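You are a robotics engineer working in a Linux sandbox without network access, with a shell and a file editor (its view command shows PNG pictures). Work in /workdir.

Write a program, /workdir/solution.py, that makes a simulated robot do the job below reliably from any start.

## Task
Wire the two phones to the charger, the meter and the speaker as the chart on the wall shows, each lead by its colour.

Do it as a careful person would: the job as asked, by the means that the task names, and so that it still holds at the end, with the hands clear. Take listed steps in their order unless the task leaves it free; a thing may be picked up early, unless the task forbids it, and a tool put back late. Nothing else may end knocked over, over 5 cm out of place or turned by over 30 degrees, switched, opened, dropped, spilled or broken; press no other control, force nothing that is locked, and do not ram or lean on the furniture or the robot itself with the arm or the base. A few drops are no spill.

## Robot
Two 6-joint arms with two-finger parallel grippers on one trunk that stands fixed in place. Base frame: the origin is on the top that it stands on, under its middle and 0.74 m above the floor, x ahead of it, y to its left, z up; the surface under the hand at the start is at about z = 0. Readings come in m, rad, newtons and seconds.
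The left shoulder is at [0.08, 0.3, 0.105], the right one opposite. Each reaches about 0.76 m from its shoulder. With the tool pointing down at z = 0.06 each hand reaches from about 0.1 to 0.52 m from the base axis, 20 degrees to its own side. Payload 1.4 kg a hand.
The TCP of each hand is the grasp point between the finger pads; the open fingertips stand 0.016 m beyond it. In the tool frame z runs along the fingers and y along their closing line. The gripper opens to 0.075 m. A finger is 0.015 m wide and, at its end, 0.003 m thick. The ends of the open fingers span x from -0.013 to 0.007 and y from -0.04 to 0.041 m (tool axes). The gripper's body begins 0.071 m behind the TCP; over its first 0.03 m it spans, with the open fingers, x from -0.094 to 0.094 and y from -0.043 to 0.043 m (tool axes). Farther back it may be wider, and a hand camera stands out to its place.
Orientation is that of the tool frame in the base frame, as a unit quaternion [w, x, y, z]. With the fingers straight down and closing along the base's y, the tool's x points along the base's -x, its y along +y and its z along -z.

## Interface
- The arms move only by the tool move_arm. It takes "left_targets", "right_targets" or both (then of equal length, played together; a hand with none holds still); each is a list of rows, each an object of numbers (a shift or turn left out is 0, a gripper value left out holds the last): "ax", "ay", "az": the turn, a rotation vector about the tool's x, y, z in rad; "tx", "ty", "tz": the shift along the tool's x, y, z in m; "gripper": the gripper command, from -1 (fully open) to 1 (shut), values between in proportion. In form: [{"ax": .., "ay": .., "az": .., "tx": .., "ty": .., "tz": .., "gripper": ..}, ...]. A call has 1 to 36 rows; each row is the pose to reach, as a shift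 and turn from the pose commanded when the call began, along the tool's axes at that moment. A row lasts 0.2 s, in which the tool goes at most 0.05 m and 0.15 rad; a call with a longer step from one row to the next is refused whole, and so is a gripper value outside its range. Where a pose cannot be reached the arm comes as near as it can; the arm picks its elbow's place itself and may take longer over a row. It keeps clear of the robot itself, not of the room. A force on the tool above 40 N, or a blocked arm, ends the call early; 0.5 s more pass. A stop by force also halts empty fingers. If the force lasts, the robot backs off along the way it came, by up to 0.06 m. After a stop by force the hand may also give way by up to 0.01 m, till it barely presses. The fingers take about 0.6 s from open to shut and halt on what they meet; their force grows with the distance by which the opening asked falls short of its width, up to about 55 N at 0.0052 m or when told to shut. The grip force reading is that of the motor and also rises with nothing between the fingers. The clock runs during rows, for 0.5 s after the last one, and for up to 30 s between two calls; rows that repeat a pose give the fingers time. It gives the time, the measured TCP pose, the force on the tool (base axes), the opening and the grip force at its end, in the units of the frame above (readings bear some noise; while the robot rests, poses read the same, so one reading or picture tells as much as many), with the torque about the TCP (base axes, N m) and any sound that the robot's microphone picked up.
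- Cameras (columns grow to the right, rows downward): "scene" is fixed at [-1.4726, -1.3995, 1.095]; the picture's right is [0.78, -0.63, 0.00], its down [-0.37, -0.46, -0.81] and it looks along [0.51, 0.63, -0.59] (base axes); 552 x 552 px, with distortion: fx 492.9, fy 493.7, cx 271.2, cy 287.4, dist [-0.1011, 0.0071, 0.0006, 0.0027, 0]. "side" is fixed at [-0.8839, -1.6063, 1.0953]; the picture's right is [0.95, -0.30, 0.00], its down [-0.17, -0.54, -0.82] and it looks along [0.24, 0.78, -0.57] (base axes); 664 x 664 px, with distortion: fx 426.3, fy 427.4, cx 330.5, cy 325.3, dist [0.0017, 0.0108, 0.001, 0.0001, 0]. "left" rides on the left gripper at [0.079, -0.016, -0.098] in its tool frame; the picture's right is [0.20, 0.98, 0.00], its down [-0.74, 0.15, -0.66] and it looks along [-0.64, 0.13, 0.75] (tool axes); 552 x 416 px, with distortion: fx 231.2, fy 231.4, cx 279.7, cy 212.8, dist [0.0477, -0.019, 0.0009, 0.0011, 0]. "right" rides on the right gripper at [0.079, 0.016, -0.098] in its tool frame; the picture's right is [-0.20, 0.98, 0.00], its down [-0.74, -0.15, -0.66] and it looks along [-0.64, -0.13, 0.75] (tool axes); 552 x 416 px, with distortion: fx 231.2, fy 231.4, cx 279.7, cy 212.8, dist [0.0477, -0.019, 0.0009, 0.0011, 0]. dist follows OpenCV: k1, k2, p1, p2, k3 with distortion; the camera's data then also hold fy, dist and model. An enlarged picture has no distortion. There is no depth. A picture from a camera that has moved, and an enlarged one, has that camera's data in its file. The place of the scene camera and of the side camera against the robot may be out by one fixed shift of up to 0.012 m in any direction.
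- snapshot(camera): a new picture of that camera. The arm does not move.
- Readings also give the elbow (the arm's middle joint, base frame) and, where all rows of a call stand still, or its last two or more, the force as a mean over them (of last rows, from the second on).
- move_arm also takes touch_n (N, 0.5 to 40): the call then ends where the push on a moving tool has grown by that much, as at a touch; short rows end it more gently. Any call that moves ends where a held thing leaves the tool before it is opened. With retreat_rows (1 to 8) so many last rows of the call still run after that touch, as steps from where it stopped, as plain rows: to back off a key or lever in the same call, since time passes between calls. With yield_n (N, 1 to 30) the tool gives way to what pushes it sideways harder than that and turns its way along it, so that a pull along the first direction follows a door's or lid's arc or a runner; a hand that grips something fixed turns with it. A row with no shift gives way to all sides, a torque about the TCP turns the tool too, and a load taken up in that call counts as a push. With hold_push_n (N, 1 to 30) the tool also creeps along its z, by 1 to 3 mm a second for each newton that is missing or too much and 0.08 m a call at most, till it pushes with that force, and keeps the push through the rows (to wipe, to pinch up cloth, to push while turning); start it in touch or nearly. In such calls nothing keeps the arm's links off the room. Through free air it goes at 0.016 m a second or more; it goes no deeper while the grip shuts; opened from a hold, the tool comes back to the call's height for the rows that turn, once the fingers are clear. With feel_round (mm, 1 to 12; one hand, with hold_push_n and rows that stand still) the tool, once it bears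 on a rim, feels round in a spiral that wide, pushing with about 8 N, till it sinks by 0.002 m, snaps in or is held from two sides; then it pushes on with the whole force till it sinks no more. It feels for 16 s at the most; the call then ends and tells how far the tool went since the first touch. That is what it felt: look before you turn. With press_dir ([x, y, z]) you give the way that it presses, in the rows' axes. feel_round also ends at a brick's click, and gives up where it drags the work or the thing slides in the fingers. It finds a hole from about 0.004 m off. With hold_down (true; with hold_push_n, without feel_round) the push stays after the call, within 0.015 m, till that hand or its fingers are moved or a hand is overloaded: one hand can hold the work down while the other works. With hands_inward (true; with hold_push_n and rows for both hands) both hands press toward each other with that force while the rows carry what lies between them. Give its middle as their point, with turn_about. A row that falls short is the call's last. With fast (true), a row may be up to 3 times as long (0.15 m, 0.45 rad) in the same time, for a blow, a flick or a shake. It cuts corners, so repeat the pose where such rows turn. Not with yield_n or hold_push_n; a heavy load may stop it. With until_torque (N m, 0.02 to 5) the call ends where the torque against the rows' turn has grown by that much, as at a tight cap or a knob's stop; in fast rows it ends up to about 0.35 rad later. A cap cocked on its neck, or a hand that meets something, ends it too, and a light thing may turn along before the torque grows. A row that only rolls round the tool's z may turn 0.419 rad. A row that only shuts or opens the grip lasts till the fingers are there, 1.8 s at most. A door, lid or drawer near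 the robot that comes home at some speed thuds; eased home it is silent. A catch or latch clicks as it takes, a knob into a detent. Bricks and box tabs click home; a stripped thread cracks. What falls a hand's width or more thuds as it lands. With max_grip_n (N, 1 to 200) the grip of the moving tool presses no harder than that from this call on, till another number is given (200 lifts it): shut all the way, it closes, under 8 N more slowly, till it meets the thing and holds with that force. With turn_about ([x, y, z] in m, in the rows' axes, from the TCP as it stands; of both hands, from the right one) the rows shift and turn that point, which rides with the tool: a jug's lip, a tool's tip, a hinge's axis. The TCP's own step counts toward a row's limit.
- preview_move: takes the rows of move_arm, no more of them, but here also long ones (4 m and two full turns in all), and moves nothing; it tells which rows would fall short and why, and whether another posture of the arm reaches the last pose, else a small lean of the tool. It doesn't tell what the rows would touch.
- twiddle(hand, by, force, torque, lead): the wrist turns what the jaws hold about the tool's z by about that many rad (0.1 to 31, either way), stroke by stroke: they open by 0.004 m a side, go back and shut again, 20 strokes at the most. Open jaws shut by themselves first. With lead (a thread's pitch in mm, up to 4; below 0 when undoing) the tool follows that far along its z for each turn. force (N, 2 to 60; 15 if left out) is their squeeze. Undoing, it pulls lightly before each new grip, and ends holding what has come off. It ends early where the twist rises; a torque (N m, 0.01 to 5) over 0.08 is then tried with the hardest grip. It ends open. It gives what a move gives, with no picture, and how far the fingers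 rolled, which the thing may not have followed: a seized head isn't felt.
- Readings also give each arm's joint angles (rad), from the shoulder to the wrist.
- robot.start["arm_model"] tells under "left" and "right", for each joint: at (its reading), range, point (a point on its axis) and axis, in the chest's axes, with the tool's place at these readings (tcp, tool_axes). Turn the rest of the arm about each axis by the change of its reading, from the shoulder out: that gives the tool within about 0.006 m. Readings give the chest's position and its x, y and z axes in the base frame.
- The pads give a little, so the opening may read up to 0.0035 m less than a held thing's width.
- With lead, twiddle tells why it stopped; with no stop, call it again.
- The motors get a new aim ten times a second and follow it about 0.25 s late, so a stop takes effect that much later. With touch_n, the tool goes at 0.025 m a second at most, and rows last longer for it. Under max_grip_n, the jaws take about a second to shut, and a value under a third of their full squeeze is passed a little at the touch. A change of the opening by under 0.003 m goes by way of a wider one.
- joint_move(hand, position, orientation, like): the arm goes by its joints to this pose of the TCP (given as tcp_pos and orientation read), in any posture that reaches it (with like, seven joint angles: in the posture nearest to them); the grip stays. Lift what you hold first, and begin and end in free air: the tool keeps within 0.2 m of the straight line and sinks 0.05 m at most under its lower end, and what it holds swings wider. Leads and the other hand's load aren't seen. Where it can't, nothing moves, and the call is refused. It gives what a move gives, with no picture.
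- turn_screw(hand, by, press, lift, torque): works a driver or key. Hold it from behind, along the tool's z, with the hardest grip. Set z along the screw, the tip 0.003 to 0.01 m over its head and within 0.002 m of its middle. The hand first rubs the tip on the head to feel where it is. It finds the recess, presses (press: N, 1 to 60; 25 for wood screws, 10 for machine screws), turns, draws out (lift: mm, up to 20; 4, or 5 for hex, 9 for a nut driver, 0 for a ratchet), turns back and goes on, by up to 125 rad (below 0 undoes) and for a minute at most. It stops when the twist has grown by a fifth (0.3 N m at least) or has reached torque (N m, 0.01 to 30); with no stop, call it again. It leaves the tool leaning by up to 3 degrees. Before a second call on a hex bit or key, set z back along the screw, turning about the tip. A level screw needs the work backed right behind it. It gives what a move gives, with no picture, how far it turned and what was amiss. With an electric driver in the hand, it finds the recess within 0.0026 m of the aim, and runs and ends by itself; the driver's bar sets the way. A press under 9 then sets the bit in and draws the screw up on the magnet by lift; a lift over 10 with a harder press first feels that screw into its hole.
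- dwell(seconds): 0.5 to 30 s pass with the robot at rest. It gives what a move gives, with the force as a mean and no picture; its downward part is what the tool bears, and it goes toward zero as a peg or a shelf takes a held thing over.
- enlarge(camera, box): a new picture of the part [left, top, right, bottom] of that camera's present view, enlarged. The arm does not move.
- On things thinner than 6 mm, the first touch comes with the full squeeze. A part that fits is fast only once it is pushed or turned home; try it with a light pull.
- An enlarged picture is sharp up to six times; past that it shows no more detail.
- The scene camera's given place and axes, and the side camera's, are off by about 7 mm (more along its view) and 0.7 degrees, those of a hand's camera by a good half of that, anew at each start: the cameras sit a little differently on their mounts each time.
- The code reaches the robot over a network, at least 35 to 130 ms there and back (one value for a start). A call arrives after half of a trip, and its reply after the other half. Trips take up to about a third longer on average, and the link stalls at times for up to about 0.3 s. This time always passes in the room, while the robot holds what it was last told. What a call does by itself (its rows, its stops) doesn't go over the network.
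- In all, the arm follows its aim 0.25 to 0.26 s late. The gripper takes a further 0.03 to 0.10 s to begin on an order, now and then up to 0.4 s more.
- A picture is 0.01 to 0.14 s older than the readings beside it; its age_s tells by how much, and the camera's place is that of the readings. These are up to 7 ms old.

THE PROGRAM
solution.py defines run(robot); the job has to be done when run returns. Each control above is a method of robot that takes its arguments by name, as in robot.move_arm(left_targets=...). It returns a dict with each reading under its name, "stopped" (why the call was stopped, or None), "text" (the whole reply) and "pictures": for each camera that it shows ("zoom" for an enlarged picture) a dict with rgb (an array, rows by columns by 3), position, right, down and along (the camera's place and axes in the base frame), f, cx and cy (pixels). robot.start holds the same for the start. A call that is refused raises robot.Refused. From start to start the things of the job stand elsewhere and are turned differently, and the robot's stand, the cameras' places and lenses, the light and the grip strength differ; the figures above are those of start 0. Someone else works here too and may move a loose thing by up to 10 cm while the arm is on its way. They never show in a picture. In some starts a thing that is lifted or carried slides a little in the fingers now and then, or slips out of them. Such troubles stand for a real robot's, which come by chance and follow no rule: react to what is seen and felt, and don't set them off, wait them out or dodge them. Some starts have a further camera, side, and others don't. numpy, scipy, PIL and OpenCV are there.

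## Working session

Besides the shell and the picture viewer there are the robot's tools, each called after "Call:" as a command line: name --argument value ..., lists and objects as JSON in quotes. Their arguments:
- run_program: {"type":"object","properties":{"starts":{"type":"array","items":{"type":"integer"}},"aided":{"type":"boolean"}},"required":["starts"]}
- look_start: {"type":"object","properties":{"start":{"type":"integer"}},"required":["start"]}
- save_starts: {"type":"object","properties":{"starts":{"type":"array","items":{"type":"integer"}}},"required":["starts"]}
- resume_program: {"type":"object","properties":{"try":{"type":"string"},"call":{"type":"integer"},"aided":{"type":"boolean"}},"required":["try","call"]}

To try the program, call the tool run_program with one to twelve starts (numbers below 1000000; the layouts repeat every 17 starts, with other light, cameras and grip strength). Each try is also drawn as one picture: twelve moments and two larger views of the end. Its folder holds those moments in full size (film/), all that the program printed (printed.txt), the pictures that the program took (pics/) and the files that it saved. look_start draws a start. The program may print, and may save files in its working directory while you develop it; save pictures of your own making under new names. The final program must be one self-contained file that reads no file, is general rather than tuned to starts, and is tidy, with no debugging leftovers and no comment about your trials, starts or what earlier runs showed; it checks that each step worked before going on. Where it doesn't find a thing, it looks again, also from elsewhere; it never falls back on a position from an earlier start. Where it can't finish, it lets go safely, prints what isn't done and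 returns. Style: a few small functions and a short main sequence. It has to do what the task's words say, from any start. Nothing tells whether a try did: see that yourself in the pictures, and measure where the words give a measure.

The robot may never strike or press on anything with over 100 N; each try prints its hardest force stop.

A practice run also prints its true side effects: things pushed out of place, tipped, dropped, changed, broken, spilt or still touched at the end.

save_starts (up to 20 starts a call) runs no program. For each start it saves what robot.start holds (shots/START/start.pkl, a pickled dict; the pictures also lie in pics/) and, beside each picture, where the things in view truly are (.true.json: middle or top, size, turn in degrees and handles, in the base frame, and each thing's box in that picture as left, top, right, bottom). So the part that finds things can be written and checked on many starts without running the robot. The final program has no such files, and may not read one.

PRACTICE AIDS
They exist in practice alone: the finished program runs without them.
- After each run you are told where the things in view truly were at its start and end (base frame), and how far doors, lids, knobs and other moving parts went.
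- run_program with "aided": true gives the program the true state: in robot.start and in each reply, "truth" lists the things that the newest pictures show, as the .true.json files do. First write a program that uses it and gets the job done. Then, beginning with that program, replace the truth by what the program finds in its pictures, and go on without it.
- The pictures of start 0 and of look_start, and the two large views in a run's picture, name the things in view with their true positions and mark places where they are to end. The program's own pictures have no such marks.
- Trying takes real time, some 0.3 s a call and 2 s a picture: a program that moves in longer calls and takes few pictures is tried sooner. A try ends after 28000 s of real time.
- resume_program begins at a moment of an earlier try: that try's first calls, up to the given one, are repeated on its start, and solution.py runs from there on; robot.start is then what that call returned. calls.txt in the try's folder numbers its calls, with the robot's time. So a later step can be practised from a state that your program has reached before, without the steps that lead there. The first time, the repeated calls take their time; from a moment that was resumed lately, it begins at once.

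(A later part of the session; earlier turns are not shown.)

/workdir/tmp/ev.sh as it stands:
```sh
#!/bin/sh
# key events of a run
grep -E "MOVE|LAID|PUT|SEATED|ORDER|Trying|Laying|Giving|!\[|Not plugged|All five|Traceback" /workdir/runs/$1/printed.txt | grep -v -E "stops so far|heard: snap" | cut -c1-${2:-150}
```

Call:
run_program --starts '[80,59,50,75]'

```text
start 80: the program ran to its end; ended at 1552 s after 951 calls; force stops 0; side effects: ts charger tipped; picture: runs/024_start80/film.png
truly, at the start (base frame, m): black lead middle [0.227, 0.231, 0.002]; black plug middle [0.316, 0.272, 0.005], turned -66.0 degrees; black plug middle [0.341, 0.226, 0.005], turned -62.0 degrees; orange lead middle [0.186, 0.21, 0.006]; orange plug middle [0.269, 0.245, 0.007], turned 123.0 degrees; orange plug middle [0.256, 0.138, 0.011], turned 37.0 degrees; red lead middle [0.24, 0.166, 0.004]; red plug middle [0.339, 0.163, 0.006], turned -108.0 degrees; red plug middle [0.338, 0.117, 0.006], turned -109.0 degrees; purple lead middle [0.157, 0.004, 0.003]; purple plug middle [0.254, 0.057, 0.005], turned -74.0 degrees; purple plug middle [0.257, 0.004, 0.004], turned -75.0 degrees; blue lead middle [0.106, -0.069, 0.003]; blue plug middle [0.205, -0.069, 0.004], turned -104.0 degrees; blue plug middle [0.203, -0.118, 0.005], turned -104.0 degrees; test speaker middle [0.449, 0.275, 0.066], turned -90.0 degrees
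truly, at the end (base frame, m): black lead middle [0.308, 0.254, 0.021]; black plug middle [0.404, 0.255, 0.046], turned -90.0 degrees; black plug middle [0.404, 0.198, 0.037], turned -90.0 degrees; orange lead middle [0.214, -0.16, 0.014]; orange plug middle [0.27, -0.074, 0.014], turned -72.0 degrees; orange plug middle [0.307, -0.191, 0.008], turned 19.0 degrees; red lead middle [0.225, -0.118, 0.008]; red plug middle [0.329, -0.096, 0.006], turned 145.0 degrees; red plug middle [0.255, -0.083, 0.006], turned 7.0 degrees; purple lead middle [0.308, -0.148, 0.02]; purple plug middle [0.401, -0.086, 0.046], turned -90.0 degrees; purple plug middle [0.4, -0.163, 0.037], turned -90.0 degrees; blue lead middle [0.35, 0.193, 0.074]; blue plug middle [0.4, 0.172, 0.037], turned -94.0 degrees; blue plug middle [0.332, 0.096, 0.105], turned -89.0 degrees; yellow swivel cap middle [0.21, -0.28, 0.007], turned -90.0 degrees
1 [-0.3 -0.1 -0.7 | 0.1 -0.1 -0.1]
[941]   shelf 1 0.45 31 [-0.3 -0.1 -0.7 | 0.1 -0.1 -0.1]
[941]   shelf 2 0.45 31 [-0.3 -0.1 -0.7 | 0.1 -0.1 -0.1]
[942]   examine blue (16, 9) 0 0 [-20.2 36.6 2.9 | -3.0 -1.1 -84.1] 0.28
[942]   examine blue (9, 16) 0 0 [-10.2 36.3 8.8 | 3.4 -1.1 -83.4] 0.37
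[942]   examine blue (16, 9) 0 22 [-9.2 40.6 7.5 | 10.4 7.7 -72.7] 0.38
[942]   examine blue (9, 16) 0 22 [-13.4 39.7 11.5 | 7.6 5.6 -76.0] 0.37
[942]   examine blue (16, 9) 30 5 [-10.6 39.3 9.6 | 25.3 -21.3 -81.9] 0.36
[942]   examine blue (9, 16) 30 5 [-14.7 38.0 10.4 | 25.6 -20.1 -81.0] 0.38
[942]   examine blue (16, 9) -30 5 [-13.3 38.0 4.1 | -19.6 25.5 -75.6] 0.12
[942]   examine blue (9, 16) -30 5 [-10.0 39.2 9.1 | -21.4 23.2 -77.3] 0.34
[943]   examine blue (16, 9) 0 0 [-33.4 109.3 2.1 | -3.3 4.1 95.8] 0.29
[943]   examine blue (9, 16) 0 0 [-23.3 109.6 9.7 | -1.9 -1.0 99.0] 0.31
[943]   examine blue (16, 9) 0 22 [-21.5 110.7 8.2 | -19.8 5.1 85.4] 0.28
[943]   examine blue (9, 16) 0 22 [-24.8 108.4 10.9 | -18.8 8.1 84.7] 0.32
[943]   examine blue (16, 9) 30 5 [-27.5 113.1 8.7 | 30.6 38.9 91.9] 0.43
[943]   examine blue (9, 16) 30 5 [-24.3 110.3 11.2 | 19.8 31.2 90.2] 0.32
[943]   examine blue (16, 9) -30 5 [-23.4 110.6 10.2 | -29.9 -30.4 94.1] 0.31
[943]   examine blue (9, 16) -30 5 [-29.1 107.9 11.2 | -28.4 -38.5 96.1] 0.42
[946]   shelf 0 0.56 270 [1.4 -0.5 1.3 | 0.1 -0.3 -0.1]
[949]   shelf 0 1.0 64 [0.9 1.2 -0.1 | 0.0 -0.1 0.0]
Traceback (most recent call last):
  File "solution.py", line 1424, in run
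    try: _main(REC)
         ~~~~~^^^^^
  File "solution.py", line 1364, in run
    connect(bench, leads)
    ~~~~~~~^^^^^^^^^^^^^^
  File "solution.py", line 1338, in connect
    handle(bench, leads, lead, aside=False)
    ~~~~~~^^^^^^^^^^^^^^^^^^^^^^^^^^^^^^^^^
  File "solution.py", line 1314, in handle
    plugs = find_plugs(bench, lead.colour, [SOCKETS[name][1] for name in lead.loose(bench)], lead.place)
  File "solution.py", line 874, in find_plugs
    view = bench.look_over(place)
  File "solution.py", line 830, in look_over
    picture = self.locate()[0]
              ~~~~~~~~~~~^^
  File "solution.py", line 814, in locate
    picture = self.hand.look(point, size)
  File "solution.py", line 594, in look
    reply = self.robot.enlarge(camera=self.side, box=box)
  File "solution.py", line 1385, in call
    if len(s.log) > 950: raise RuntimeError('development cap')
                         ^^^^^^^^^^^^^^^^^^^^^^^^^^^^^^^^^^^^^
RuntimeError: development cap

start 59: the program ran to its end; ended at 970 s after 590 calls; force stops 0; side effects: none; picture: runs/024_start59/film.png
truly, at the start (base frame, m): black lead middle [0.283, 0.241, 0.002]; black plug middle [0.388, 0.266, 0.005], turned -91.0 degrees; black plug middle [0.387, 0.212, 0.005], turned -91.0 degrees; orange lead middle [0.271, 0.151, 0.002]; orange plug middle [0.376, 0.166, 0.005], turned -97.0 degrees; orange plug middle [0.369, 0.112, 0.004], turned -97.0 degrees; red lead middle [0.291, -0.025, 0.003]; purple lead middle [0.286, -0.079, 0.003]; purple plug middle [0.389, -0.099, 0.005], turned -108.0 degrees; purple plug middle [0.369, -0.138, 0.004], turned -112.0 degrees; blue lead middle [0.325, -0.278, 0.002]; blue plug middle [0.421, -0.237, 0.004], turned -82.0 degrees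; blue plug middle [0.43, -0.291, 0.005], turned -82.0 degrees; test speaker middle [0.499, 0.225, 0.066], turned -90.0 degrees; guide disc middle [0.46, -0.385, 0.009], turned -90.0 degrees; purple swivel cap middle [0.308, -0.378, 0.007], turned -90.0 degrees
truly, at the end (base frame, m): black lead middle [0.353, 0.178, 0.018]; black plug middle [0.454, 0.205, 0.046], turned -90.0 degrees; black plug middle [0.454, 0.147, 0.037], turned -90.0 degrees; orange lead middle [0.354, -0.07, 0.022]; orange plug middle [0.452, -0.032, 0.046], turned -90.0 degrees; orange plug middle [0.45, -0.096, 0.046], turned -90.0 degrees; red lead middle [0.367, 0.145, 0.035]; purple lead middle [0.353, -0.171, 0.021]; purple plug middle [0.451, -0.136, 0.046], turned -90.0 degrees; purple plug middle [0.45, -0.213, 0.037], turned -90.0 degrees; blue lead middle [0.364, 0.101, 0.025]; blue plug middle [0.451, 0.011, 0.046], turned -94.0 degrees; orange swivel cap middle [0.26, -0.426, 0.007], turned -90.0 degrees; blue swivel cap middle [0.26, -0.378, 0.007], turned -90.0 degrees; green swivel cap middle [0.308, -0.426, 0.007], turned -90.0 degrees; purple swivel cap middle [0.308, -0.378, 0.007], turned -90.0 degrees
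                                                                                                                                                                                                                                                                                                                                                                                                                                                                                                                                                                                                                                                                                                                                                                                                                                                                                                                                                                                                                                                                                                                                                                                                                                                                                                                                                                                                                                                                                                                                                                                                                                                                                                                                                                                                                                                                                                                                                                                                                                                                                                                                                                                                                                                                                                                                                                                                                                                                                                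                                                                                                  .

start 50: the program ran to its end; ended at 920 s after 543 calls; force stops 0; side effects: none; picture: runs/024_start50/film.png
truly, at the start (base frame, m): black lead middle [0.305, 0.296, 0.002]; black plug middle [0.407, 0.261, 0.005], turned -124.0 degrees; black plug middle [0.377, 0.216, 0.005], turned -124.0 degrees; orange lead middle [0.267, 0.128, 0.002]; orange plug middle [0.373, 0.131, 0.005], turned -103.0 degrees; red lead middle [0.255, -0.077, 0.003]; purple lead middle [0.317, -0.104, 0.003]; purple plug middle [0.412, -0.06, 0.005], turned -81.0 degrees; purple plug middle [0.421, -0.113, 0.004], turned -81.0 degrees; blue lead middle [0.275, -0.286, 0.002]; blue plug middle [0.366, -0.243, 0.004], turned -72.0 degrees; blue plug middle [0.384, -0.294, 0.005], turned -72.0 degrees; test speaker middle [0.499, 0.225, 0.066], turned -90.0 degrees; red swivel cap middle [0.308, -0.33, 0.007], turned -90.0 degrees; guide disc middle [0.46, -0.385, 0.009], turned -90.0 degrees; purple swivel cap middle [0.308, -0.378, 0.007], turned -90.0 degrees
truly, at the end (base frame, m): black lead middle [0.352, 0.175, 0.019]; black plug middle [0.453, 0.205, 0.046], turned -90.0 degrees; black plug middle [0.454, 0.147, 0.038], turned -90.0 degrees; orange lead middle [0.353, -0.069, 0.024]; orange plug middle [0.451, -0.032, 0.046], turned -90.0 degrees; orange plug middle [0.45, -0.096, 0.046], turned -90.0 degrees; red lead middle [0.361, 0.149, 0.025]; purple lead middle [0.352, -0.176, 0.021]; purple plug middle [0.451, -0.136, 0.046], turned -90.0 degrees; purple plug middle [0.45, -0.213, 0.038], turned -90.0 degrees; blue lead middle [0.354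, 0.075, 0.022]; blue plug middle [0.452, 0.009, 0.046], turned -90.0 degrees; orange swivel cap middle [0.26, -0.426, 0.007], turned -90.0 degrees; green swivel cap middle [0.308, -0.426, 0.007], turned -90.0 degrees; blue swivel cap middle [0.26, -0.378, 0.007], turned -90.0 degrees; purple swivel cap middle [0.308, -0.378, 0.007], turned -90.0 degrees
                                                                                                                                                                                                                                                                                                                                                                                                                                                                                                                                                                                                                                                                                                                                                                                                                                                                                                                                                                                                                                                                                                                                                                                                                                                                                                                                                                                                                                                                                                                                                                                                                                                                                                                                                                                                                                                                                                                                                                                                                                                                                                                           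                                                                                                                                                                                                                                                                                                                                                                                                                                                                       .

start 75: the program ran to its end; ended at 1562 s after 951 calls; force stops 0; side effects: none; picture: runs/024_start75/film.png
truly, at the start (base frame, m): black lead middle [0.193, 0.275, 0.003]; black plug middle [0.301, 0.287, 0.005], turned -99.0 degrees; black plug middle [0.293, 0.233, 0.006], turned -98.0 degrees; orange lead middle [0.299, 0.226, 0.002]; orange plug middle [0.404, 0.235, 0.005], turned -100.0 degrees; orange plug middle [0.394, 0.182, 0.004], turned -100.0 degrees; red lead middle [0.283, 0.055, 0.003]; red plug middle [0.365, 0.121, 0.006], turned -68.0 degrees; red plug middle [0.39, 0.072, 0.006], turned -67.0 degrees; purple lead middle [0.26, 0.03, 0.003]; purple plug middle [0.362, 0.013, 0.005], turned -112.0 degrees; blue lead middle [0.285, -0.111, 0.002]; blue plug middle [0.387, -0.089, 0.004], turned -93.0 degrees; blue plug middle [0.385, -0.143, 0.005], turned -93.0 degrees; test speaker middle [0.499, 0.325, 0.066], turned -90.0 degrees; lock knob middle [0.365, -0.33, 0.009], turned -90.0 degrees
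truly, at the end (base frame, m): black lead middle [0.353, 0.269, 0.019]; black plug middle [0.453, 0.305, 0.046], turned -90.0 degrees; black plug middle [0.454, 0.247, 0.038], turned -90.0 degrees; orange lead middle [0.404, -0.005, 0.029]; orange plug middle [0.451, 0.068, 0.046], turned -90.0 degrees; orange plug middle [0.526, -0.007, 0.061], turned -71.0 degrees; red lead middle [0.361, 0.25, 0.024]; red plug middle [0.452, 0.345, 0.046], turned -90.0 degrees; red plug middle [0.451, 0.152, 0.046], turned -91.0 degrees; purple lead middle [0.331, -0.12, 0.015]; purple plug middle [0.367, -0.174, 0.01], turned -92.0 degrees; purple plug middle [0.45, -0.113, 0.037], turned -90.0 degrees; blue lead middle [0.353, 0.167, 0.022]; blue plug middle [0.45, 0.22, 0.038], turned -90.0 degrees; blue plug middle [0.452, 0.11, 0.046], turned -90.0 degrees; orange swivel cap middle [0.26, -0.326, 0.007], turned -90.0 degrees
-0.1]
[910]   shelf 2 0.52 157 [0.4 0.1 1.1 | -0.1 -0.1 -0.1]
[912]   shelf 0 0.66 374 [1.8 -0.5 2.5 | 0.0 -0.3 0.1]
[914]   shelf 0 0.66 137 [-0.1 0.8 1.1 | -0.2 0.1 0.0]
[916]   shelf 0 0.84 195 [1.1 -1.6 -1.0 | -0.2 0.0 -0.3]
[918]   shelf 0 0.96 72 [1.1 -2.0 -0.9 | 0.3 -0.2 -0.4]
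[921]   shelf 0 0.45 190 [-0.0 -0.5 1.0 | -0.2 -0.1 0.0]
[921]   shelf 1 0.45 190 [-0.0 -0.5 1.0 | -0.2 -0.1 0.0]
[921]   shelf 2 0.45 190 [-0.0 -0.5 1.0 | -0.2 -0.1 0.0]
[923]   shelf 0 0.49 183 [0.5 0.2 3.3 | -0.1 -0.3 0.0]
[923]   shelf 1 0.49 183 [0.5 0.2 3.3 | -0.1 -0.3 0.0]
[923]   shelf 2 0.49 183 [0.5 0.2 3.3 | -0.1 -0.3 0.0]
[926]   shelf 0 0.77 123 [1.5 0.8 -0.6 | 0.0 -0.1 -0.3]
[928]   shelf 0 0.72 123 [3.4 1.3 1.3 | 0.4 0.2 -0.2]
[930]   shelf 0 0.9 52 [0.6 1.8 -1.0 | 0.2 -0.0 -0.1]
[932]   shelf 0 0.85 97 [1.0 1.1 1.0 | 0.1 0.1 0.0]
Trying again: no loose orange plug is to be seen
[936]   shelf 0 0.68 328 [0.8 -0.5 1.5 | -0.2 -0.4 -0.3]
[938]   shelf 0 0.66 360 [-0.1 -0.5 1.3 | -0.2 -0.2 -0.2]
[940]   shelf 0 0.63 304 [1.2 -0.8 0.8 | -0.2 -0.4 -0.1]
[942]   shelf 0 0.73 234 [0.5 -0.1 4.6 | -0.1 -0.2 -0.0]
[944]   shelf 0 0.5 146 [0.6 0.7 0.9 | -0.1 -0.1 -0.1]
[944]   shelf 1 0.51 146 [0.6 0.7 0.9 | -0.1 -0.1 -0.1]
[944]   shelf 2 0.51 146 [0.6 0.7 0.9 | -0.1 -0.1 -0.1]
[946]   shelf 0 0.68 362 [1.6 -0.5 2.1 | -0.0 -0.3 0.1]
[948]   shelf 0 0.65 141 [-0.2 0.7 1.2 | -0.1 0.1 0.2]
[950]   shelf 0 0.79 220 [1.5 -1.5 -1.0 | -0.1 0.1 -0.4]
Traceback (most recent call last):
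  File "solution.py", line 1424, in run
    try: _main(REC)
         ~~~~~^^^^^
  File "solution.py", line 1364, in run
    connect(bench, leads)
    ~~~~~~~^^^^^^^^^^^^^^
  File "solution.py", line 1338, in connect
    handle(bench, leads, lead, aside=False)
    ~~~~~~^^^^^^^^^^^^^^^^^^^^^^^^^^^^^^^^^
  File "solution.py", line 1314, in handle
    plugs = find_plugs(bench, lead.colour, [SOCKETS[name][1] for name in lead.loose(bench)], lead.place)
  File "solution.py", line 874, in find_plugs
    view = bench.look_over(place)
  File "solution.py", line 830, in look_over
    picture = self.locate()[0]
              ~~~~~~~~~~~^^
  File "solution.py", line 814, in locate
    picture = self.hand.look(point, size)
  File "solution.py", line 594, in look
    reply = self.robot.enlarge(camera=self.side, box=box)
  File "solution.py", line 1385, in call
    if len(s.log) > 950: raise RuntimeError('development cap')
                         ^^^^^^^^^^^^^^^^^^^^^^^^^^^^^^^^^^^^^
RuntimeError: development cap
```

```bash
cd /workdir; for s in 80 75; do echo == $s; sh tmp/ev.sh 024_start$s 170; done
```

```text
== 80
[38] ORDER purple {'black': ['orange'], 'blue': ['orange', 'purple', 'red'], 'orange': ['purple'], 'purple': [], 'red': ['black', 'orange']}
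[43] MOVE purple meter OUT (16, 9) [-148.2 -38.5 4.5 | 0.4 0.5 15.6] True right 40 0 cost 0.11 [   0. -186.] 61.5
[58] LAID 1 [-120. -270.] [-104.7 -288.5 4.0 | 0.0 0.0 -30.0] ((8, 13), '[-107.0 -285.4 6.2 | -39.2 13.3 -29.4]') False
[65] LAID 1 [ -90. -320.] [-71.8 -318.4 4.0 | 0.0 0.0 -20.0] ((8, 13), '[-76.2 -315.4 6.6 | -44.4 9.6 -20.5]') False
[72] LAID 1 [-100. -250.] [-80.7 -254.5 4.0 | 0.0 0.0 -30.0] ((13, 8), '[-86.2 -250.1 5.8 | 45.1 -11.0 -32.0]') False
[93] SEATED meter OUT
[98] MOVE purple pink phone USB (13, 8) [-76.6 -257.4 3.1 | 0.1 1.9 -21.8] True right 40 0 cost 0.03 None 190.1
[122] SEATED pink phone USB
[131] ORDER orange {'black': ['orange'], 'blue': ['orange', 'red'], 'orange': [], 'red': ['black', 'blue', 'orange']}
[135] MOVE orange charger 2 (16, 9) [-135.3 151.8 7.4 | 12.6 1.1 32.3] True left 40 0 cost 0.14 [  0. -82.] 235.6
Trying again: something lies against a orange plug
[145] MOVE orange meter IN (4, 4) [-161.7 133.5 2.0 | 0.0 0.0 30.0] False left 5 0 cost 2.57 None 251.2
[151] PUT [-120.  -30.    4.] -40 0.065
[159] MOVE orange charger 2 (16, 9) [-140.7 89.6 7.0 | 1.3 0.1 47.1] True left 40 0 cost 0.15 [  0. -82.] 271.6
Trying again: something lies against a orange plug
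[167] MOVE orange meter IN (8, 13) [-145.6 15.9 7.6 | -4.8 -6.8 -45.5] False left 22 0 cost 1.91 None 283.7
Trying again: something lies against a orange plug
[175] MOVE orange meter IN (4, 4) [-192.2 39.3 2.0 | 0.0 0.0 10.0] False left 5 0 cost 2.42 None 296.4
[181] PUT [-120.  -30.    4.] 0 0.116
[189] MOVE orange meter IN (13, 8) [-163.3 -58.5 5.5 | -38.9 47.2 -75.9] True left 40 0 cost 0.22 [   0. -146.] 317.7
Trying again: something lies against a orange plug
[197] MOVE orange charger 2 (4, 4) [-170.5 42.7 2.0 | 0.0 0.0 -60.0] False left 5 0 cost 2.57 None 332.3
  ![202] stopped in row 2 (left hand): the held thing left the tool; the commanded pose is now the measured one
Trying again: stopped in row 2 (left hand): the held thing left the tool; the commanded pose is now the measured one
[211] ORDER black {'black': [], 'blue': ['red'], 'red': ['black', 'blue']}
[216] MOVE black white phone jack (10, 10) [-64.9 131.2 5.5 | 1.7 0.5 28.0] True left 40 0 cost 0.09 [ 0. 97.] 365.3
[230] LAID -1 [-80. 180.] [-54.7 198.5 4.0 | 0.0 0.0 30.0] ((10, 10), '[-58.5 193.2 6.2 | 18.6 11.3 26.0]') False
[253] SEATED white phone jack
[258] MOVE black speaker AUX (10, 10) [-51.1 190.8 5.2 | -0.1 -1.8 23.5] True left 40 0 cost 0.03 None 433.3
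[284] SEATED speaker AUX
[293] ORDER red {'blue': ['red'], 'red': ['blue']}
[299] MOVE blue white phone USB (13, 8) [-112.6 29.0 3.6 | -1.1 0.2 17.8] False left 22 0 cost 1.39 [-100.  390.] 489.4
[310] PUT [-120.  390.    4.] 0 0.0
[321] ORDER red {'blue': ['red'], 'red': []}
[326] MOVE red speaker 5 V (11, 11) [-44.2 60.7 5.7 | -0.6 0.4 -2.3] True left 40 0 cost 0.38 [  0. 195.] 550.1
[340] LAID 1 [-90.  90.] [-52.7 65.5 4.0 | 0.0 0.0 -30.0] ((11, 11), '[-58.0 70.6 7.2 | 47.1 -2.2 -33.2]') True
[347] LAID 1 [-80.  30.] [-56.7 23.5 4.0 | 0.0 0.0 -30.0] ((11, 11), '[-63.3 27.2 7.1 | -30.5 15.5 -30.1]') False
[366] SEATED speaker 5 V
[371] MOVE red charger 5 V (11, 11) [-61.1 28.8 5.2 | 2.0 6.5 -32.4] True left 40 0 cost 0.03 None 630.5
[399] SEATED charger 5 V
[408] ORDER blue {'blue': []}
[413] MOVE blue charger 1 (16, 9) [-95.1 326.8 4.4 | -0.5 -0.1 -8.0] True left 40 0 cost 0.50 [  0. -40.] 684.7
[427] LAID -1 [-140.   20.] [-117.8 38.4 4.0 | 0.0 0.0 20.0] ((8, 13), '[-120.8 36.5 6.1 | -1.0 -0.0 21.6]') False
[434] LAID -1 [-90.  10.] [-79.2 1.7 4.0 | 0.0 0.0 -10.0] ((13, 8), '[-81.5 3.4 5.0 | -20.2 7.7 -3.3]') True
[441] LAID -1 [-80.  70.] [-63.0 70.0 4.0 | 0.0 0.0 0.0] ((13, 8), '[-65.4 67.5 6.5 | -46.8 1.2 0.9]') True
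[466] SEATED charger 1
[471] MOVE blue white phone USB (8, 13) [-58.8 116.9 9.0 | -4.0 -9.4 31.0] False left 22 0 cost 1.75 None 825.5
Trying again: something lies against a blue plug
[478] MOVE blue white phone USB (4, 4) [-109.0 87.4 2.0 | 0.0 0.0 40.0] False left 5 0 cost 2.33 None 834.4
[484] PUT [-80.  60.   4.] 40 0.217
[491] MOVE blue white phone USB (13, 8) [-75.4 69.1 4.3 | -6.8 13.9 42.4] True left 40 0 cost 0.03 None 851.9
Trying again: something lies against a blue plug
[498] MOVE blue white phone USB (4, 4) [-129.0 16.4 2.0 | 0.0 0.0 40.0] False left 5 0 cost 2.33 None 861.6
[504] PUT [-80.  80.   4.] 40 0.311
[511] MOVE blue white phone USB (13, 8) [-61.6 84.0 4.2 | -3.0 9.9 27.0] True left 40 0 cost 0.03 None 878.7
[537] SEATED white phone USB
[561] ORDER orange {'orange': []}
[567] MOVE orange charger 2 (16, 9) [-31.9 0.6 4.3 | 1.0 4.4 -23.2] True left 40 0 cost 0.80 [  0. -82.] 941.9
  ![575] heard: pop, pop
[581] LAID 1 [-110. -140.] [-119.6 -112.0 4.0 | 0.0 0.0 -50.0] ((8, 13), '[-122.8 -106.7 6.4 | -15.2 7.6 -48.9]') True
[588] LAID 1 [-140. -140.] [-147.6 -118.0 4.0 | 0.0 0.0 -50.0] ((8, 13), '[-151.1 -112.8 5.2 | 0.3 1.4 -45.6]') True
[595] LAID 1 [ -80. -150.] [-84.0 -126.4 4.0 | 0.0 0.0 -40.0] ((8, 13), '[-88.0 -124.4 5.3 | 0.5 2.0 -42.1]') True
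Laying a plug down again: a socket is not to be seen
[613] PUT [-140. -150.    4.] 0 0.182
[628] MOVE orange meter IN (8, 13) [-124.4 -203.2 5.5 | 1.0 1.4 -50.9] False right 22 0 cost 2.81 None 1087.3
Trying again: something lies against a orange plug
[638] MOVE orange meter IN (4, 4) [-173.6 -146.0 2.0 | 0.0 0.0 -50.0] False right 5 0 cost 3.08 None 1097.9
[644] PUT [-110. -310.    4.] -40 0.126
[652] MOVE orange meter IN (4, 4) [-168.7 -260.5 2.0 | 0.0 0.0 -30.0] False right 5 0 cost 2.38 None 1118.7
[658] PUT [-110. -320.    4.] 0 0.069
[666] MOVE orange meter IN (4, 4) [-153.0 -298.0 2.0 | 0.0 0.0 0.0] False right 5 0 cost 2.37 None 1138.6
[672] PUT [-110. -320.    4.] 40 0.07
[680] MOVE orange charger 2 (16, 9) [-134.2 -162.3 9.1 | -5.5 -0.6 33.4] True right 40 0 cost 2.30 [  0. -82.] 1155.1
Trying again: something lies against a orange plug
[688] MOVE orange meter IN (4, 4) [-166.8 -351.4 2.0 | 0.0 0.0 -20.0] False right 5 0 cost 2.37 None 1164.1
[694] PUT [ -90. -280.    4.] 40 0.239
[720] ORDER blue {'blue': [], 'orange': [], 'red': ['blue']}
[733] MOVE blue charger 1 (9, 16) [-59.1 71.6 6.4 | 21.7 -18.7 -72.7] False left 22 0 cost 1.78 None 1220.8
Trying again: a blue plug is no longer where it was
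[761] MOVE blue charger 1 (4, 4) [-133.5 146.7 2.0 | -0.0 -0.0 -120.0] False left 5 0 cost 2.37 None 1254.3
  ![766] stopped in row 2 (left hand): the held thing left the tool; the commanded pose is now the measured one
Trying again: stopped in row 2 (left hand): the held thing left the tool; the commanded pose is now the measured one
Trying again: no loose blue plug is to be seen
Trying again: no loose blue plug is to be seen
Trying again: no loose blue plug is to be seen
Traceback (most recent call last):
== 75
[38] ORDER black {'black': ['orange'], 'blue': ['black', 'orange', 'red'], 'orange': ['purple', 'red'], 'purple': ['blue'], 'red': ['black', 'orange']}
[43] MOVE orange meter IN (13, 8) [-56.5 30.7 4.3 | 1.7 0.5 -9.7] False left 22 0 cost 0.87 [-100.  310.] 65.4
[54] PUT [-120.  310.    4.] 0 0.0
[65] ORDER black {'black': [], 'blue': ['red'], 'orange': ['purple', 'red'], 'purple': ['blue'], 'red': ['black']}
[72] MOVE black white phone jack (10, 10) [-39.2 118.0 6.3 | 4.8 -1.7 50.4] True left 40 0 cost 0.03 [ 0. 97.] 125.0
[86] LAID -1 [-120.  180.] [-116.7 188.5 4.0 | 0.0 0.0 30.0] ((10, 10), '[-115.0 188.9 1.1 | 4.0 4.6 31.2]') True
[93] LAID -1 [-100.  160.] [-90.7 166.5 4.0 | 0.0 0.0 30.0] ((10, 10), '[-94.4 163.1 5.2 | -49.1 -11.9 24.6]') False
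[112] SEATED white phone jack
[117] MOVE black speaker AUX (10, 10) [-82.1 174.2 5.0 | -1.5 -1.2 26.6] True left 40 0 cost 0.03 None 213.2
[143] SEATED speaker AUX
[152] ORDER red {'blue': ['red'], 'orange': ['purple', 'red'], 'purple': ['blue'], 'red': []}
[157] MOVE red speaker 5 V (11, 11) [-87.5 -23.4 4.9 | 0.3 0.2 21.6] True left 40 0 cost 0.28 [  0. 195.] 266.5
[171] LAID 1 [-110.  130.] [-92.7 111.5 4.0 | 0.0 0.0 -30.0] ((11, 11), '[-96.0 117.6 6.8 | 41.3 -3.1 -28.5]') True
[178] LAID 1 [-80.  50.] [-62.7 41.5 4.0 | 0.0 0.0 -30.0] ((11, 11), '[-66.2 45.7 7.5 | -38.3 11.8 -28.2]') False
[195] SEATED speaker 5 V
[200] MOVE red charger 5 V (11, 11) [-63.0 50.0 5.5 | 0.2 0.0 -27.9] True left 40 0 cost 0.03 None 353.0
[228] SEATED charger 5 V
[237] ORDER orange {'blue': ['purple'], 'orange': [], 'purple': ['blue']}
[242] MOVE orange meter IN (13, 8) [-105.6 311.2 4.6 | 1.1 0.4 5.6] True left 40 0 cost 0.17 [   0. -146.] 409.9
[256] LAID -1 [-120.  -70.] [-93.8 -55.6 4.0 | 0.0 0.0 20.0] None None
[263] LAID -1 [-150.  -40.] [-113.2 -41.7 4.0 | 0.0 0.0 10.0] ((16, 9), '[-114.3 -41.7 2.1 | -16.4 -5.8 13.6]') False
[280] SEATED meter IN
[285] MOVE orange charger 2 (16, 9) [-108.7 -29.7 4.4 | -1.9 1.4 38.3] True left 40 0 cost -0.00 None 502.6
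[311] SEATED charger 2
[320] ORDER blue {'blue': ['purple'], 'purple': ['blue']}
[325] MOVE purple meter OUT (16, 9) [-45.4 25.9 5.2 | -1.4 1.2 9.3] False left 22 0 cost 1.44 [-100.  390.] 558.5
[336] PUT [-120.  390.    4.] 0 0.0
[347] ORDER blue {'blue': [], 'purple': ['blue']}
[351] MOVE blue white phone USB (13, 8) [-63.1 -239.7 4.0 | -1.5 1.3 -2.7] True left 40 0 cost 0.34 [ 0. 70.] 611.8
[366] LAID 1 [-120.  -10.] [-85.8 5.6 4.0 | 0.0 0.0 -20.0] None None
[373] LAID 1 [-150.  -20.] [-136.0 -34.4 4.0 | 0.0 0.0 -40.0] ((16, 9), '[-133.9 -30.6 2.0 | -1.8 3.5 -36.3]') False
Laying a plug down again: a blue plug has shifted in the fingers
[375] PUT [-160.   30.    4.] 0 0.094
[383] MOVE blue white phone USB (13, 8) [-144.1 31.2 2.5 | 0.1 4.4 -9.2] True left 40 0 cost 0.25 [ 0. 70.] 696.2
[397] LAID 1 [-110.  -10.] [-94.0 -26.4 4.0 | 0.0 0.0 -40.0] ((16, 9), '[-97.9 -18.5 6.8 | 34.4 -12.2 -36.9]') False
[416] SEATED white phone USB
[421] MOVE blue charger 1 (16, 9) [-89.7 -22.5 3.5 | 0.3 0.3 -29.1] True left 40 0 cost -0.00 None 757.2
[466] SEATED charger 1
[475] ORDER purple {'purple': []}
[480] MOVE purple meter OUT (16, 9) [-106.3 388.2 5.5 | 0.8 3.1 -9.4] True left 40 0 cost 0.19 [   0. -186.] 830.0
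[494] LAID 1 [-120. -270.] [-90.0 -298.4 4.0 | 0.0 0.0 -40.0] ((8, 13), '[-93.7 -294.0 4.5 | -29.6 17.9 -37.7]') False
[501] LAID 1 [ -80. -240.] [-50.0 -262.4 4.0 | 0.0 0.0 -40.0] ((8, 13), '[-54.4 -256.2 7.7 | -37.7 13.4 -36.6]') True
[508] LAID 1 [-160. -300.] [-130.0 -328.4 4.0 | 0.0 0.0 -40.0] ((8, 13), '[-133.4 -323.5 4.1 | -34.2 21.8 -35.9]') True
Laying a plug down again: a purple plug does not go into meter OUT
[598] PUT [-150. -190.    4.] 0 0.049
[606] MOVE purple meter OUT (16, 9) [-123.2 -221.0 5.9 | 15.8 -9.8 -49.7] True left 40 0 cost 0.57 [   0. -186.] 1034.7
[620] LAID 1 [-130. -280.] [-83.6 -268.0 4.0 | 0.0 0.0 -50.0] ((13, 8), '[-89.3 -261.3 3.6 | 6.2 -2.9 -52.4]') False
Laying a plug down again: a purple plug has shifted in the fingers
[622] PUT [-150. -220.    4.] 0 0.043
[631] MOVE purple meter OUT (16, 9) [-127.4 -228.9 6.6 | 24.6 -3.2 -17.7] True right 40 0 cost 0.46 [   0. -186.] 1088.2
Trying again: something lies against a purple plug
[639] MOVE purple pink phone USB (13, 8) [-91.4 -258.1 4.1 | 1.5 0.6 -43.3] True right 40 0 cost 0.75 [   0. -263.] 1098.0
[653] LAID -1 [-160. -150.] [-153.2 -141.7 4.0 | 0.0 0.0 10.0] ((16, 9), '[-155.7 -144.8 4.0 | 10.5 1.3 1.1]') False
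[670] SEATED pink phone USB
[675] MOVE purple meter OUT (16, 9) [-133.4 -152.3 2.6 | -15.2 11.9 112.8] True right 40 0 cost -0.00 None 1154.4
Trying again: something lies against a purple plug
[682] MOVE purple meter OUT (4, 4) [-103.7 -207.5 2.0 | 0.0 0.0 30.0] False right 5 0 cost 2.37 None 1166.7
[688] PUT [-120. -320.    4.] 40 0.025
[695] MOVE purple meter OUT (16, 9) [-99.4 -348.7 6.5 | 31.6 -0.3 -1.2] False right 22 0 cost 0.99 None 1186.7
[702] PUT [-100. -320.    4.] 0 0.043
[729] ORDER orange {'orange': [], 'purple': []}
Trying again: no loose orange plug is to be seen
Trying again: no loose orange plug is to be seen
Trying again: no loose orange plug is to be seen
Trying again: no loose orange plug is to be seen
Trying again: no loose orange plug is to be seen
Trying again: no loose orange plug is to be seen
Traceback (most recent call last):
```

```bash
cd /workdir; for s in 59 50; do echo == $s; sh tmp/ev.sh 024_start$s 170; done
```

```text
== 59
[38] ORDER purple {'black': ['orange'], 'blue': ['orange', 'red'], 'orange': ['purple', 'red'], 'purple': [], 'red': ['black', 'orange']}
[42] MOVE purple meter OUT (16, 9) [-61.4 -152.7 3.0 | 0.2 -0.5 -18.0] True right 40 0 cost 0.05 [   0. -186.] 59.5
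[56] LAID 1 [-120. -240.] [-103.8 -232.4 4.0 | 0.0 0.0 -20.0] ((8, 13), '[-106.3 -228.3 5.9 | -55.4 9.3 -16.1]') False
[63] LAID 1 [-190. -240.] [-169.8 -232.4 4.0 | 0.0 0.0 -20.0] ((13, 8), '[-169.0 -227.3 3.9 | 19.7 -2.2 -15.3]') False
[84] SEATED meter OUT
[89] MOVE purple pink phone USB (13, 8) [-154.3 -278.7 2.4 | 3.1 -0.2 -64.2] True right 40 0 cost 0.03 None 150.6
[119] SEATED pink phone USB
[128] ORDER black {'black': ['orange'], 'blue': ['orange'], 'orange': ['red'], 'red': ['black', 'orange']}
[132] MOVE orange charger 2 (16, 9) [-75.0 114.4 3.7 | 0.2 -0.1 -6.8] False left 22 0 cost 0.90 [-100.  390.] 204.2
[143] PUT [-120.  390.    4.] 0 0.0
[154] ORDER black {'black': [], 'blue': [], 'orange': ['red'], 'red': ['black']}
[159] MOVE black white phone jack (10, 10) [-67.9 163.2 6.5 | 0.0 -0.3 -0.7] True left 40 0 cost 0.03 [ 0. 97.] 261.5
[173] LAID -1 [-120.  180.] [-114.7 194.5 4.0 | 0.0 0.0 30.0] ((10, 10), '[-116.4 189.9 5.2 | 36.2 6.9 23.5]') False
[196] SEATED white phone jack
[201] MOVE black speaker AUX (10, 10) [-108.3 201.2 5.3 | 1.8 0.5 40.8] True left 40 0 cost 0.03 None 327.1
[225] SEATED speaker AUX
[234] ORDER blue {'blue': [], 'orange': ['red'], 'red': []}
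[238] MOVE blue charger 1 (16, 9) [-20.4 -338.1 3.7 | -0.9 0.7 7.8] False right 22 0 cost 1.33 [  0. -40.] 372.4
[249] PUT [-120.  -40.    4.] 0 0.0
[258] MOVE blue white phone USB (13, 8) [-98.6 37.3 2.9 | -0.4 0.6 16.9] True left 40 0 cost 0.05 [ 0. 70.] 417.6
[272] LAID 1 [-120.   10.] [-114.0 -0.4 4.0 | 0.0 0.0 -40.0] None None
[279] LAID 1 [-180.  -10.] [-168.0 -24.4 4.0 | 0.0 0.0 -40.0] None None
[286] LAID 1 [-90.  10.] [-70.0 -6.4 4.0 | 0.0 0.0 -40.0] None None
[315] SEATED white phone USB
[320] MOVE blue charger 1 (16, 9) [-127.7 -81.6 2.7 | 2.5 0.1 -54.0] True left 40 0 cost -0.00 None 545.5
[348] SEATED charger 1
[357] ORDER red {'orange': ['red'], 'red': []}
[361] MOVE red charger 5 V (11, 11) [-43.7 -90.3 4.4 | -1.6 0.3 55.1] True right 40 0 cost 0.49 [0. 2.] 597.7
Trying again: something lies against a red plug
[369] MOVE red speaker 5 V (11, 11) [-71.0 -93.9 5.3 | -11.1 4.2 71.9] False right 22 0 cost 2.15 [ 0.  54.1] 609.8
Trying again: something lies against a red plug
[377] MOVE red charger 5 V (11, 11) [-43.7 -90.3 4.4 | -2.0 -0.1 55.1] True right 40 0 cost 2.98 [0. 2.] 623.2
[391] LAID -1 [-200.   70.] [-193.6 68.0 4.0 | 0.0 0.0 50.0] ((11, 11), '[-194.9 64.7 4.5 | 0.7 1.5 45.0]') False
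[408] SEATED charger 5 V
[414] MOVE red speaker 5 V (11, 11) [-190.3 79.4 2.6 | -1.3 -0.0 98.4] False right 22 0 cost 1.07 None 683.9
[422] PUT [-180.  -90.    4.] 0 0.065
[429] MOVE red speaker 5 V (11, 11) [-165.2 -55.4 4.0 | -5.4 -3.0 71.5] False right 22 0 cost 1.07 None 715.7
[436] PUT [-120.  -70.    4.] 0 0.032
[443] MOVE red speaker 5 V (11, 11) [-119.4 4.9 4.6 | -8.3 -3.1 44.5] True left 40 0 cost 0.03 None 692.7
[472] SEATED speaker 5 V
[481] ORDER orange {'orange': []}
[486] MOVE orange meter IN (13, 8) [-103.0 315.2 4.3 | 0.5 0.6 -18.9] True left 40 0 cost 0.20 [   0. -146.] 796.5
[500] LAID -1 [-120.  -70.] [-83.8 -49.6 4.0 | 0.0 0.0 20.0] None None
[507] LAID -1 [-150.  -30.] [-103.2 -31.7 4.0 | 0.0 0.0 10.0] ((9, 16), '[-111.1 -36.9 7.9 | 49.3 3.3 6.0]') True
[514] LAID -1 [-140.  -90.] [-91.2 -89.7 4.0 | 0.0 0.0 10.0] ((16, 9), '[-99.7 -93.5 6.6 | -29.5 -4.0 12.0]') False
[541] SEATED meter IN
[546] MOVE orange charger 2 (16, 9) [-74.7 -68.9 4.0 | -0.6 0.3 22.9] True left 40 0 cost -0.00 None 923.5
[570] SEATED charger 2
All five leads are plugged in.
== 50
[38] ORDER black {'black': [], 'blue': ['orange', 'red'], 'orange': ['purple', 'red'], 'purple': [], 'red': ['black', 'orange']}
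[43] MOVE black white phone jack (10, 10) [-78.5 160.5 4.8 | -1.5 0.3 -33.0] True left 40 0 cost 0.03 [ 0. 97.] 63.8
[57] LAID -1 [-120.  180.] [-111.8 184.4 4.0 | 0.0 0.0 20.0] ((10, 10), '[-113.1 182.6 3.7 | 6.5 0.6 20.4]') True
[64] LAID -1 [-100.  160.] [-84.7 168.5 4.0 | 0.0 0.0 30.0] ((10, 10), '[-90.2 163.5 6.0 | 40.5 8.7 21.1]') False
[83] SEATED white phone jack
[88] MOVE black speaker AUX (10, 10) [-78.4 174.6 5.1 | -0.2 -0.8 20.4] True left 40 0 cost 0.03 None 154.8
[116] SEATED speaker AUX
[125] ORDER purple {'blue': ['orange', 'red'], 'orange': ['purple', 'red'], 'purple': [], 'red': ['orange']}
[129] MOVE purple pink phone USB (13, 8) [-27.7 -160.2 3.1 | -2.9 -0.1 8.7] True right 40 0 cost 0.05 [   0. -263.] 205.2
[143] LAID -1 [-110. -180.] [-104.0 -155.6 4.0 | 0.0 0.0 40.0] None None
[150] LAID -1 [ -80. -210.] [-64.7 -205.5 4.0 | 0.0 0.0 30.0] ((16, 9), '[-70.8 -212.4 6.7 | -21.1 -4.6 28.7]') False
[173] SEATED pink phone USB
[178] MOVE purple meter OUT (16, 9) [-59.8 -209.2 3.4 | -0.7 0.1 -2.2] True right 40 0 cost -0.00 None 294.2
[206] SEATED meter OUT
[215] ORDER red {'blue': ['orange', 'red'], 'orange': ['red'], 'red': ['orange']}
[219] MOVE orange meter IN (13, 8) [-91.4 27.2 4.4 | -1.9 1.4 -12.9] False left 22 0 cost 1.00 [-100.  310.] 345.4
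[230] PUT [-120.  310.    4.] 0 0.0
[241] ORDER red {'blue': ['red'], 'orange': ['red'], 'red': []}
[245] MOVE red speaker 5 V (11, 11) [-134.9 -32.0 3.8 | -0.0 -0.3 57.2] False left 22 0 cost 1.22 [  0. 195.] 394.3
[258] PUT [-120.  130.    4.] 0 0.079
[266] MOVE red charger 5 V (11, 11) [-93.9 47.7 4.8 | -0.8 1.5 -16.1] True right 40 0 cost 0.44 [0. 2.] 406.1
[281] LAID -1 [-190.   60.] [-178.0 74.4 4.0 | 0.0 0.0 40.0] ((11, 11), '[-181.4 69.8 6.7 | 17.1 7.1 37.6]') False
[298] SEATED charger 5 V
[304] MOVE red speaker 5 V (11, 11) [-167.6 87.9 4.5 | -1.0 2.2 45.9] True left 40 0 cost 0.04 None 521.7
[332] SEATED speaker 5 V
[341] ORDER blue {'blue': [], 'orange': []}
[345] MOVE blue white phone USB (13, 8) [-83.4 -289.0 3.0 | -0.3 1.3 18.2] False right 22 0 cost 1.11 [ 0.   51.45] 575.9
[356] PUT [-160.   20.    4.] 0 0.056
[364] MOVE blue white phone USB (13, 8) [-143.2 21.6 2.0 | 2.9 -0.8 -4.7] True left 40 0 cost 0.04 [ 0. 70.] 571.3
[379] LAID 1 [-120.  -10.] [-108.0 -20.4 4.0 | 0.0 0.0 -40.0] None None
[386] LAID 1 [-140.  -50.] [-124.0 -58.4 4.0 | 0.0 0.0 -40.0] None None
[393] LAID 1 [-90. -20.] [-70.0 -30.4 4.0 | 0.0 0.0 -40.0] None None
[416] SEATED white phone USB
[421] MOVE blue charger 1 (16, 9) [-54.8 -72.1 4.0 | 1.7 0.9 -26.0] True left 40 0 cost -0.00 None 750.1
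[449] SEATED charger 1
[458] ORDER orange {'orange': []}
[463] MOVE orange meter IN (13, 8) [-106.6 312.4 4.1 | 0.6 1.2 6.3] True left 40 0 cost 0.12 [   0. -146.] 805.5
[477] LAID -1 [-120.  -70.] [-85.8 -63.6 4.0 | 0.0 0.0 20.0] ((16, 9), '[-88.9 -74.1 10.0 | -16.1 -2.5 16.8]') False
[494] SEATED meter IN
[499] MOVE orange charger 2 (16, 9) [-77.9 -55.0 4.6 | -0.7 0.5 24.3] True left 40 0 cost -0.00 None 870.8
[523] SEATED charger 2
All five leads are plugged in.
```

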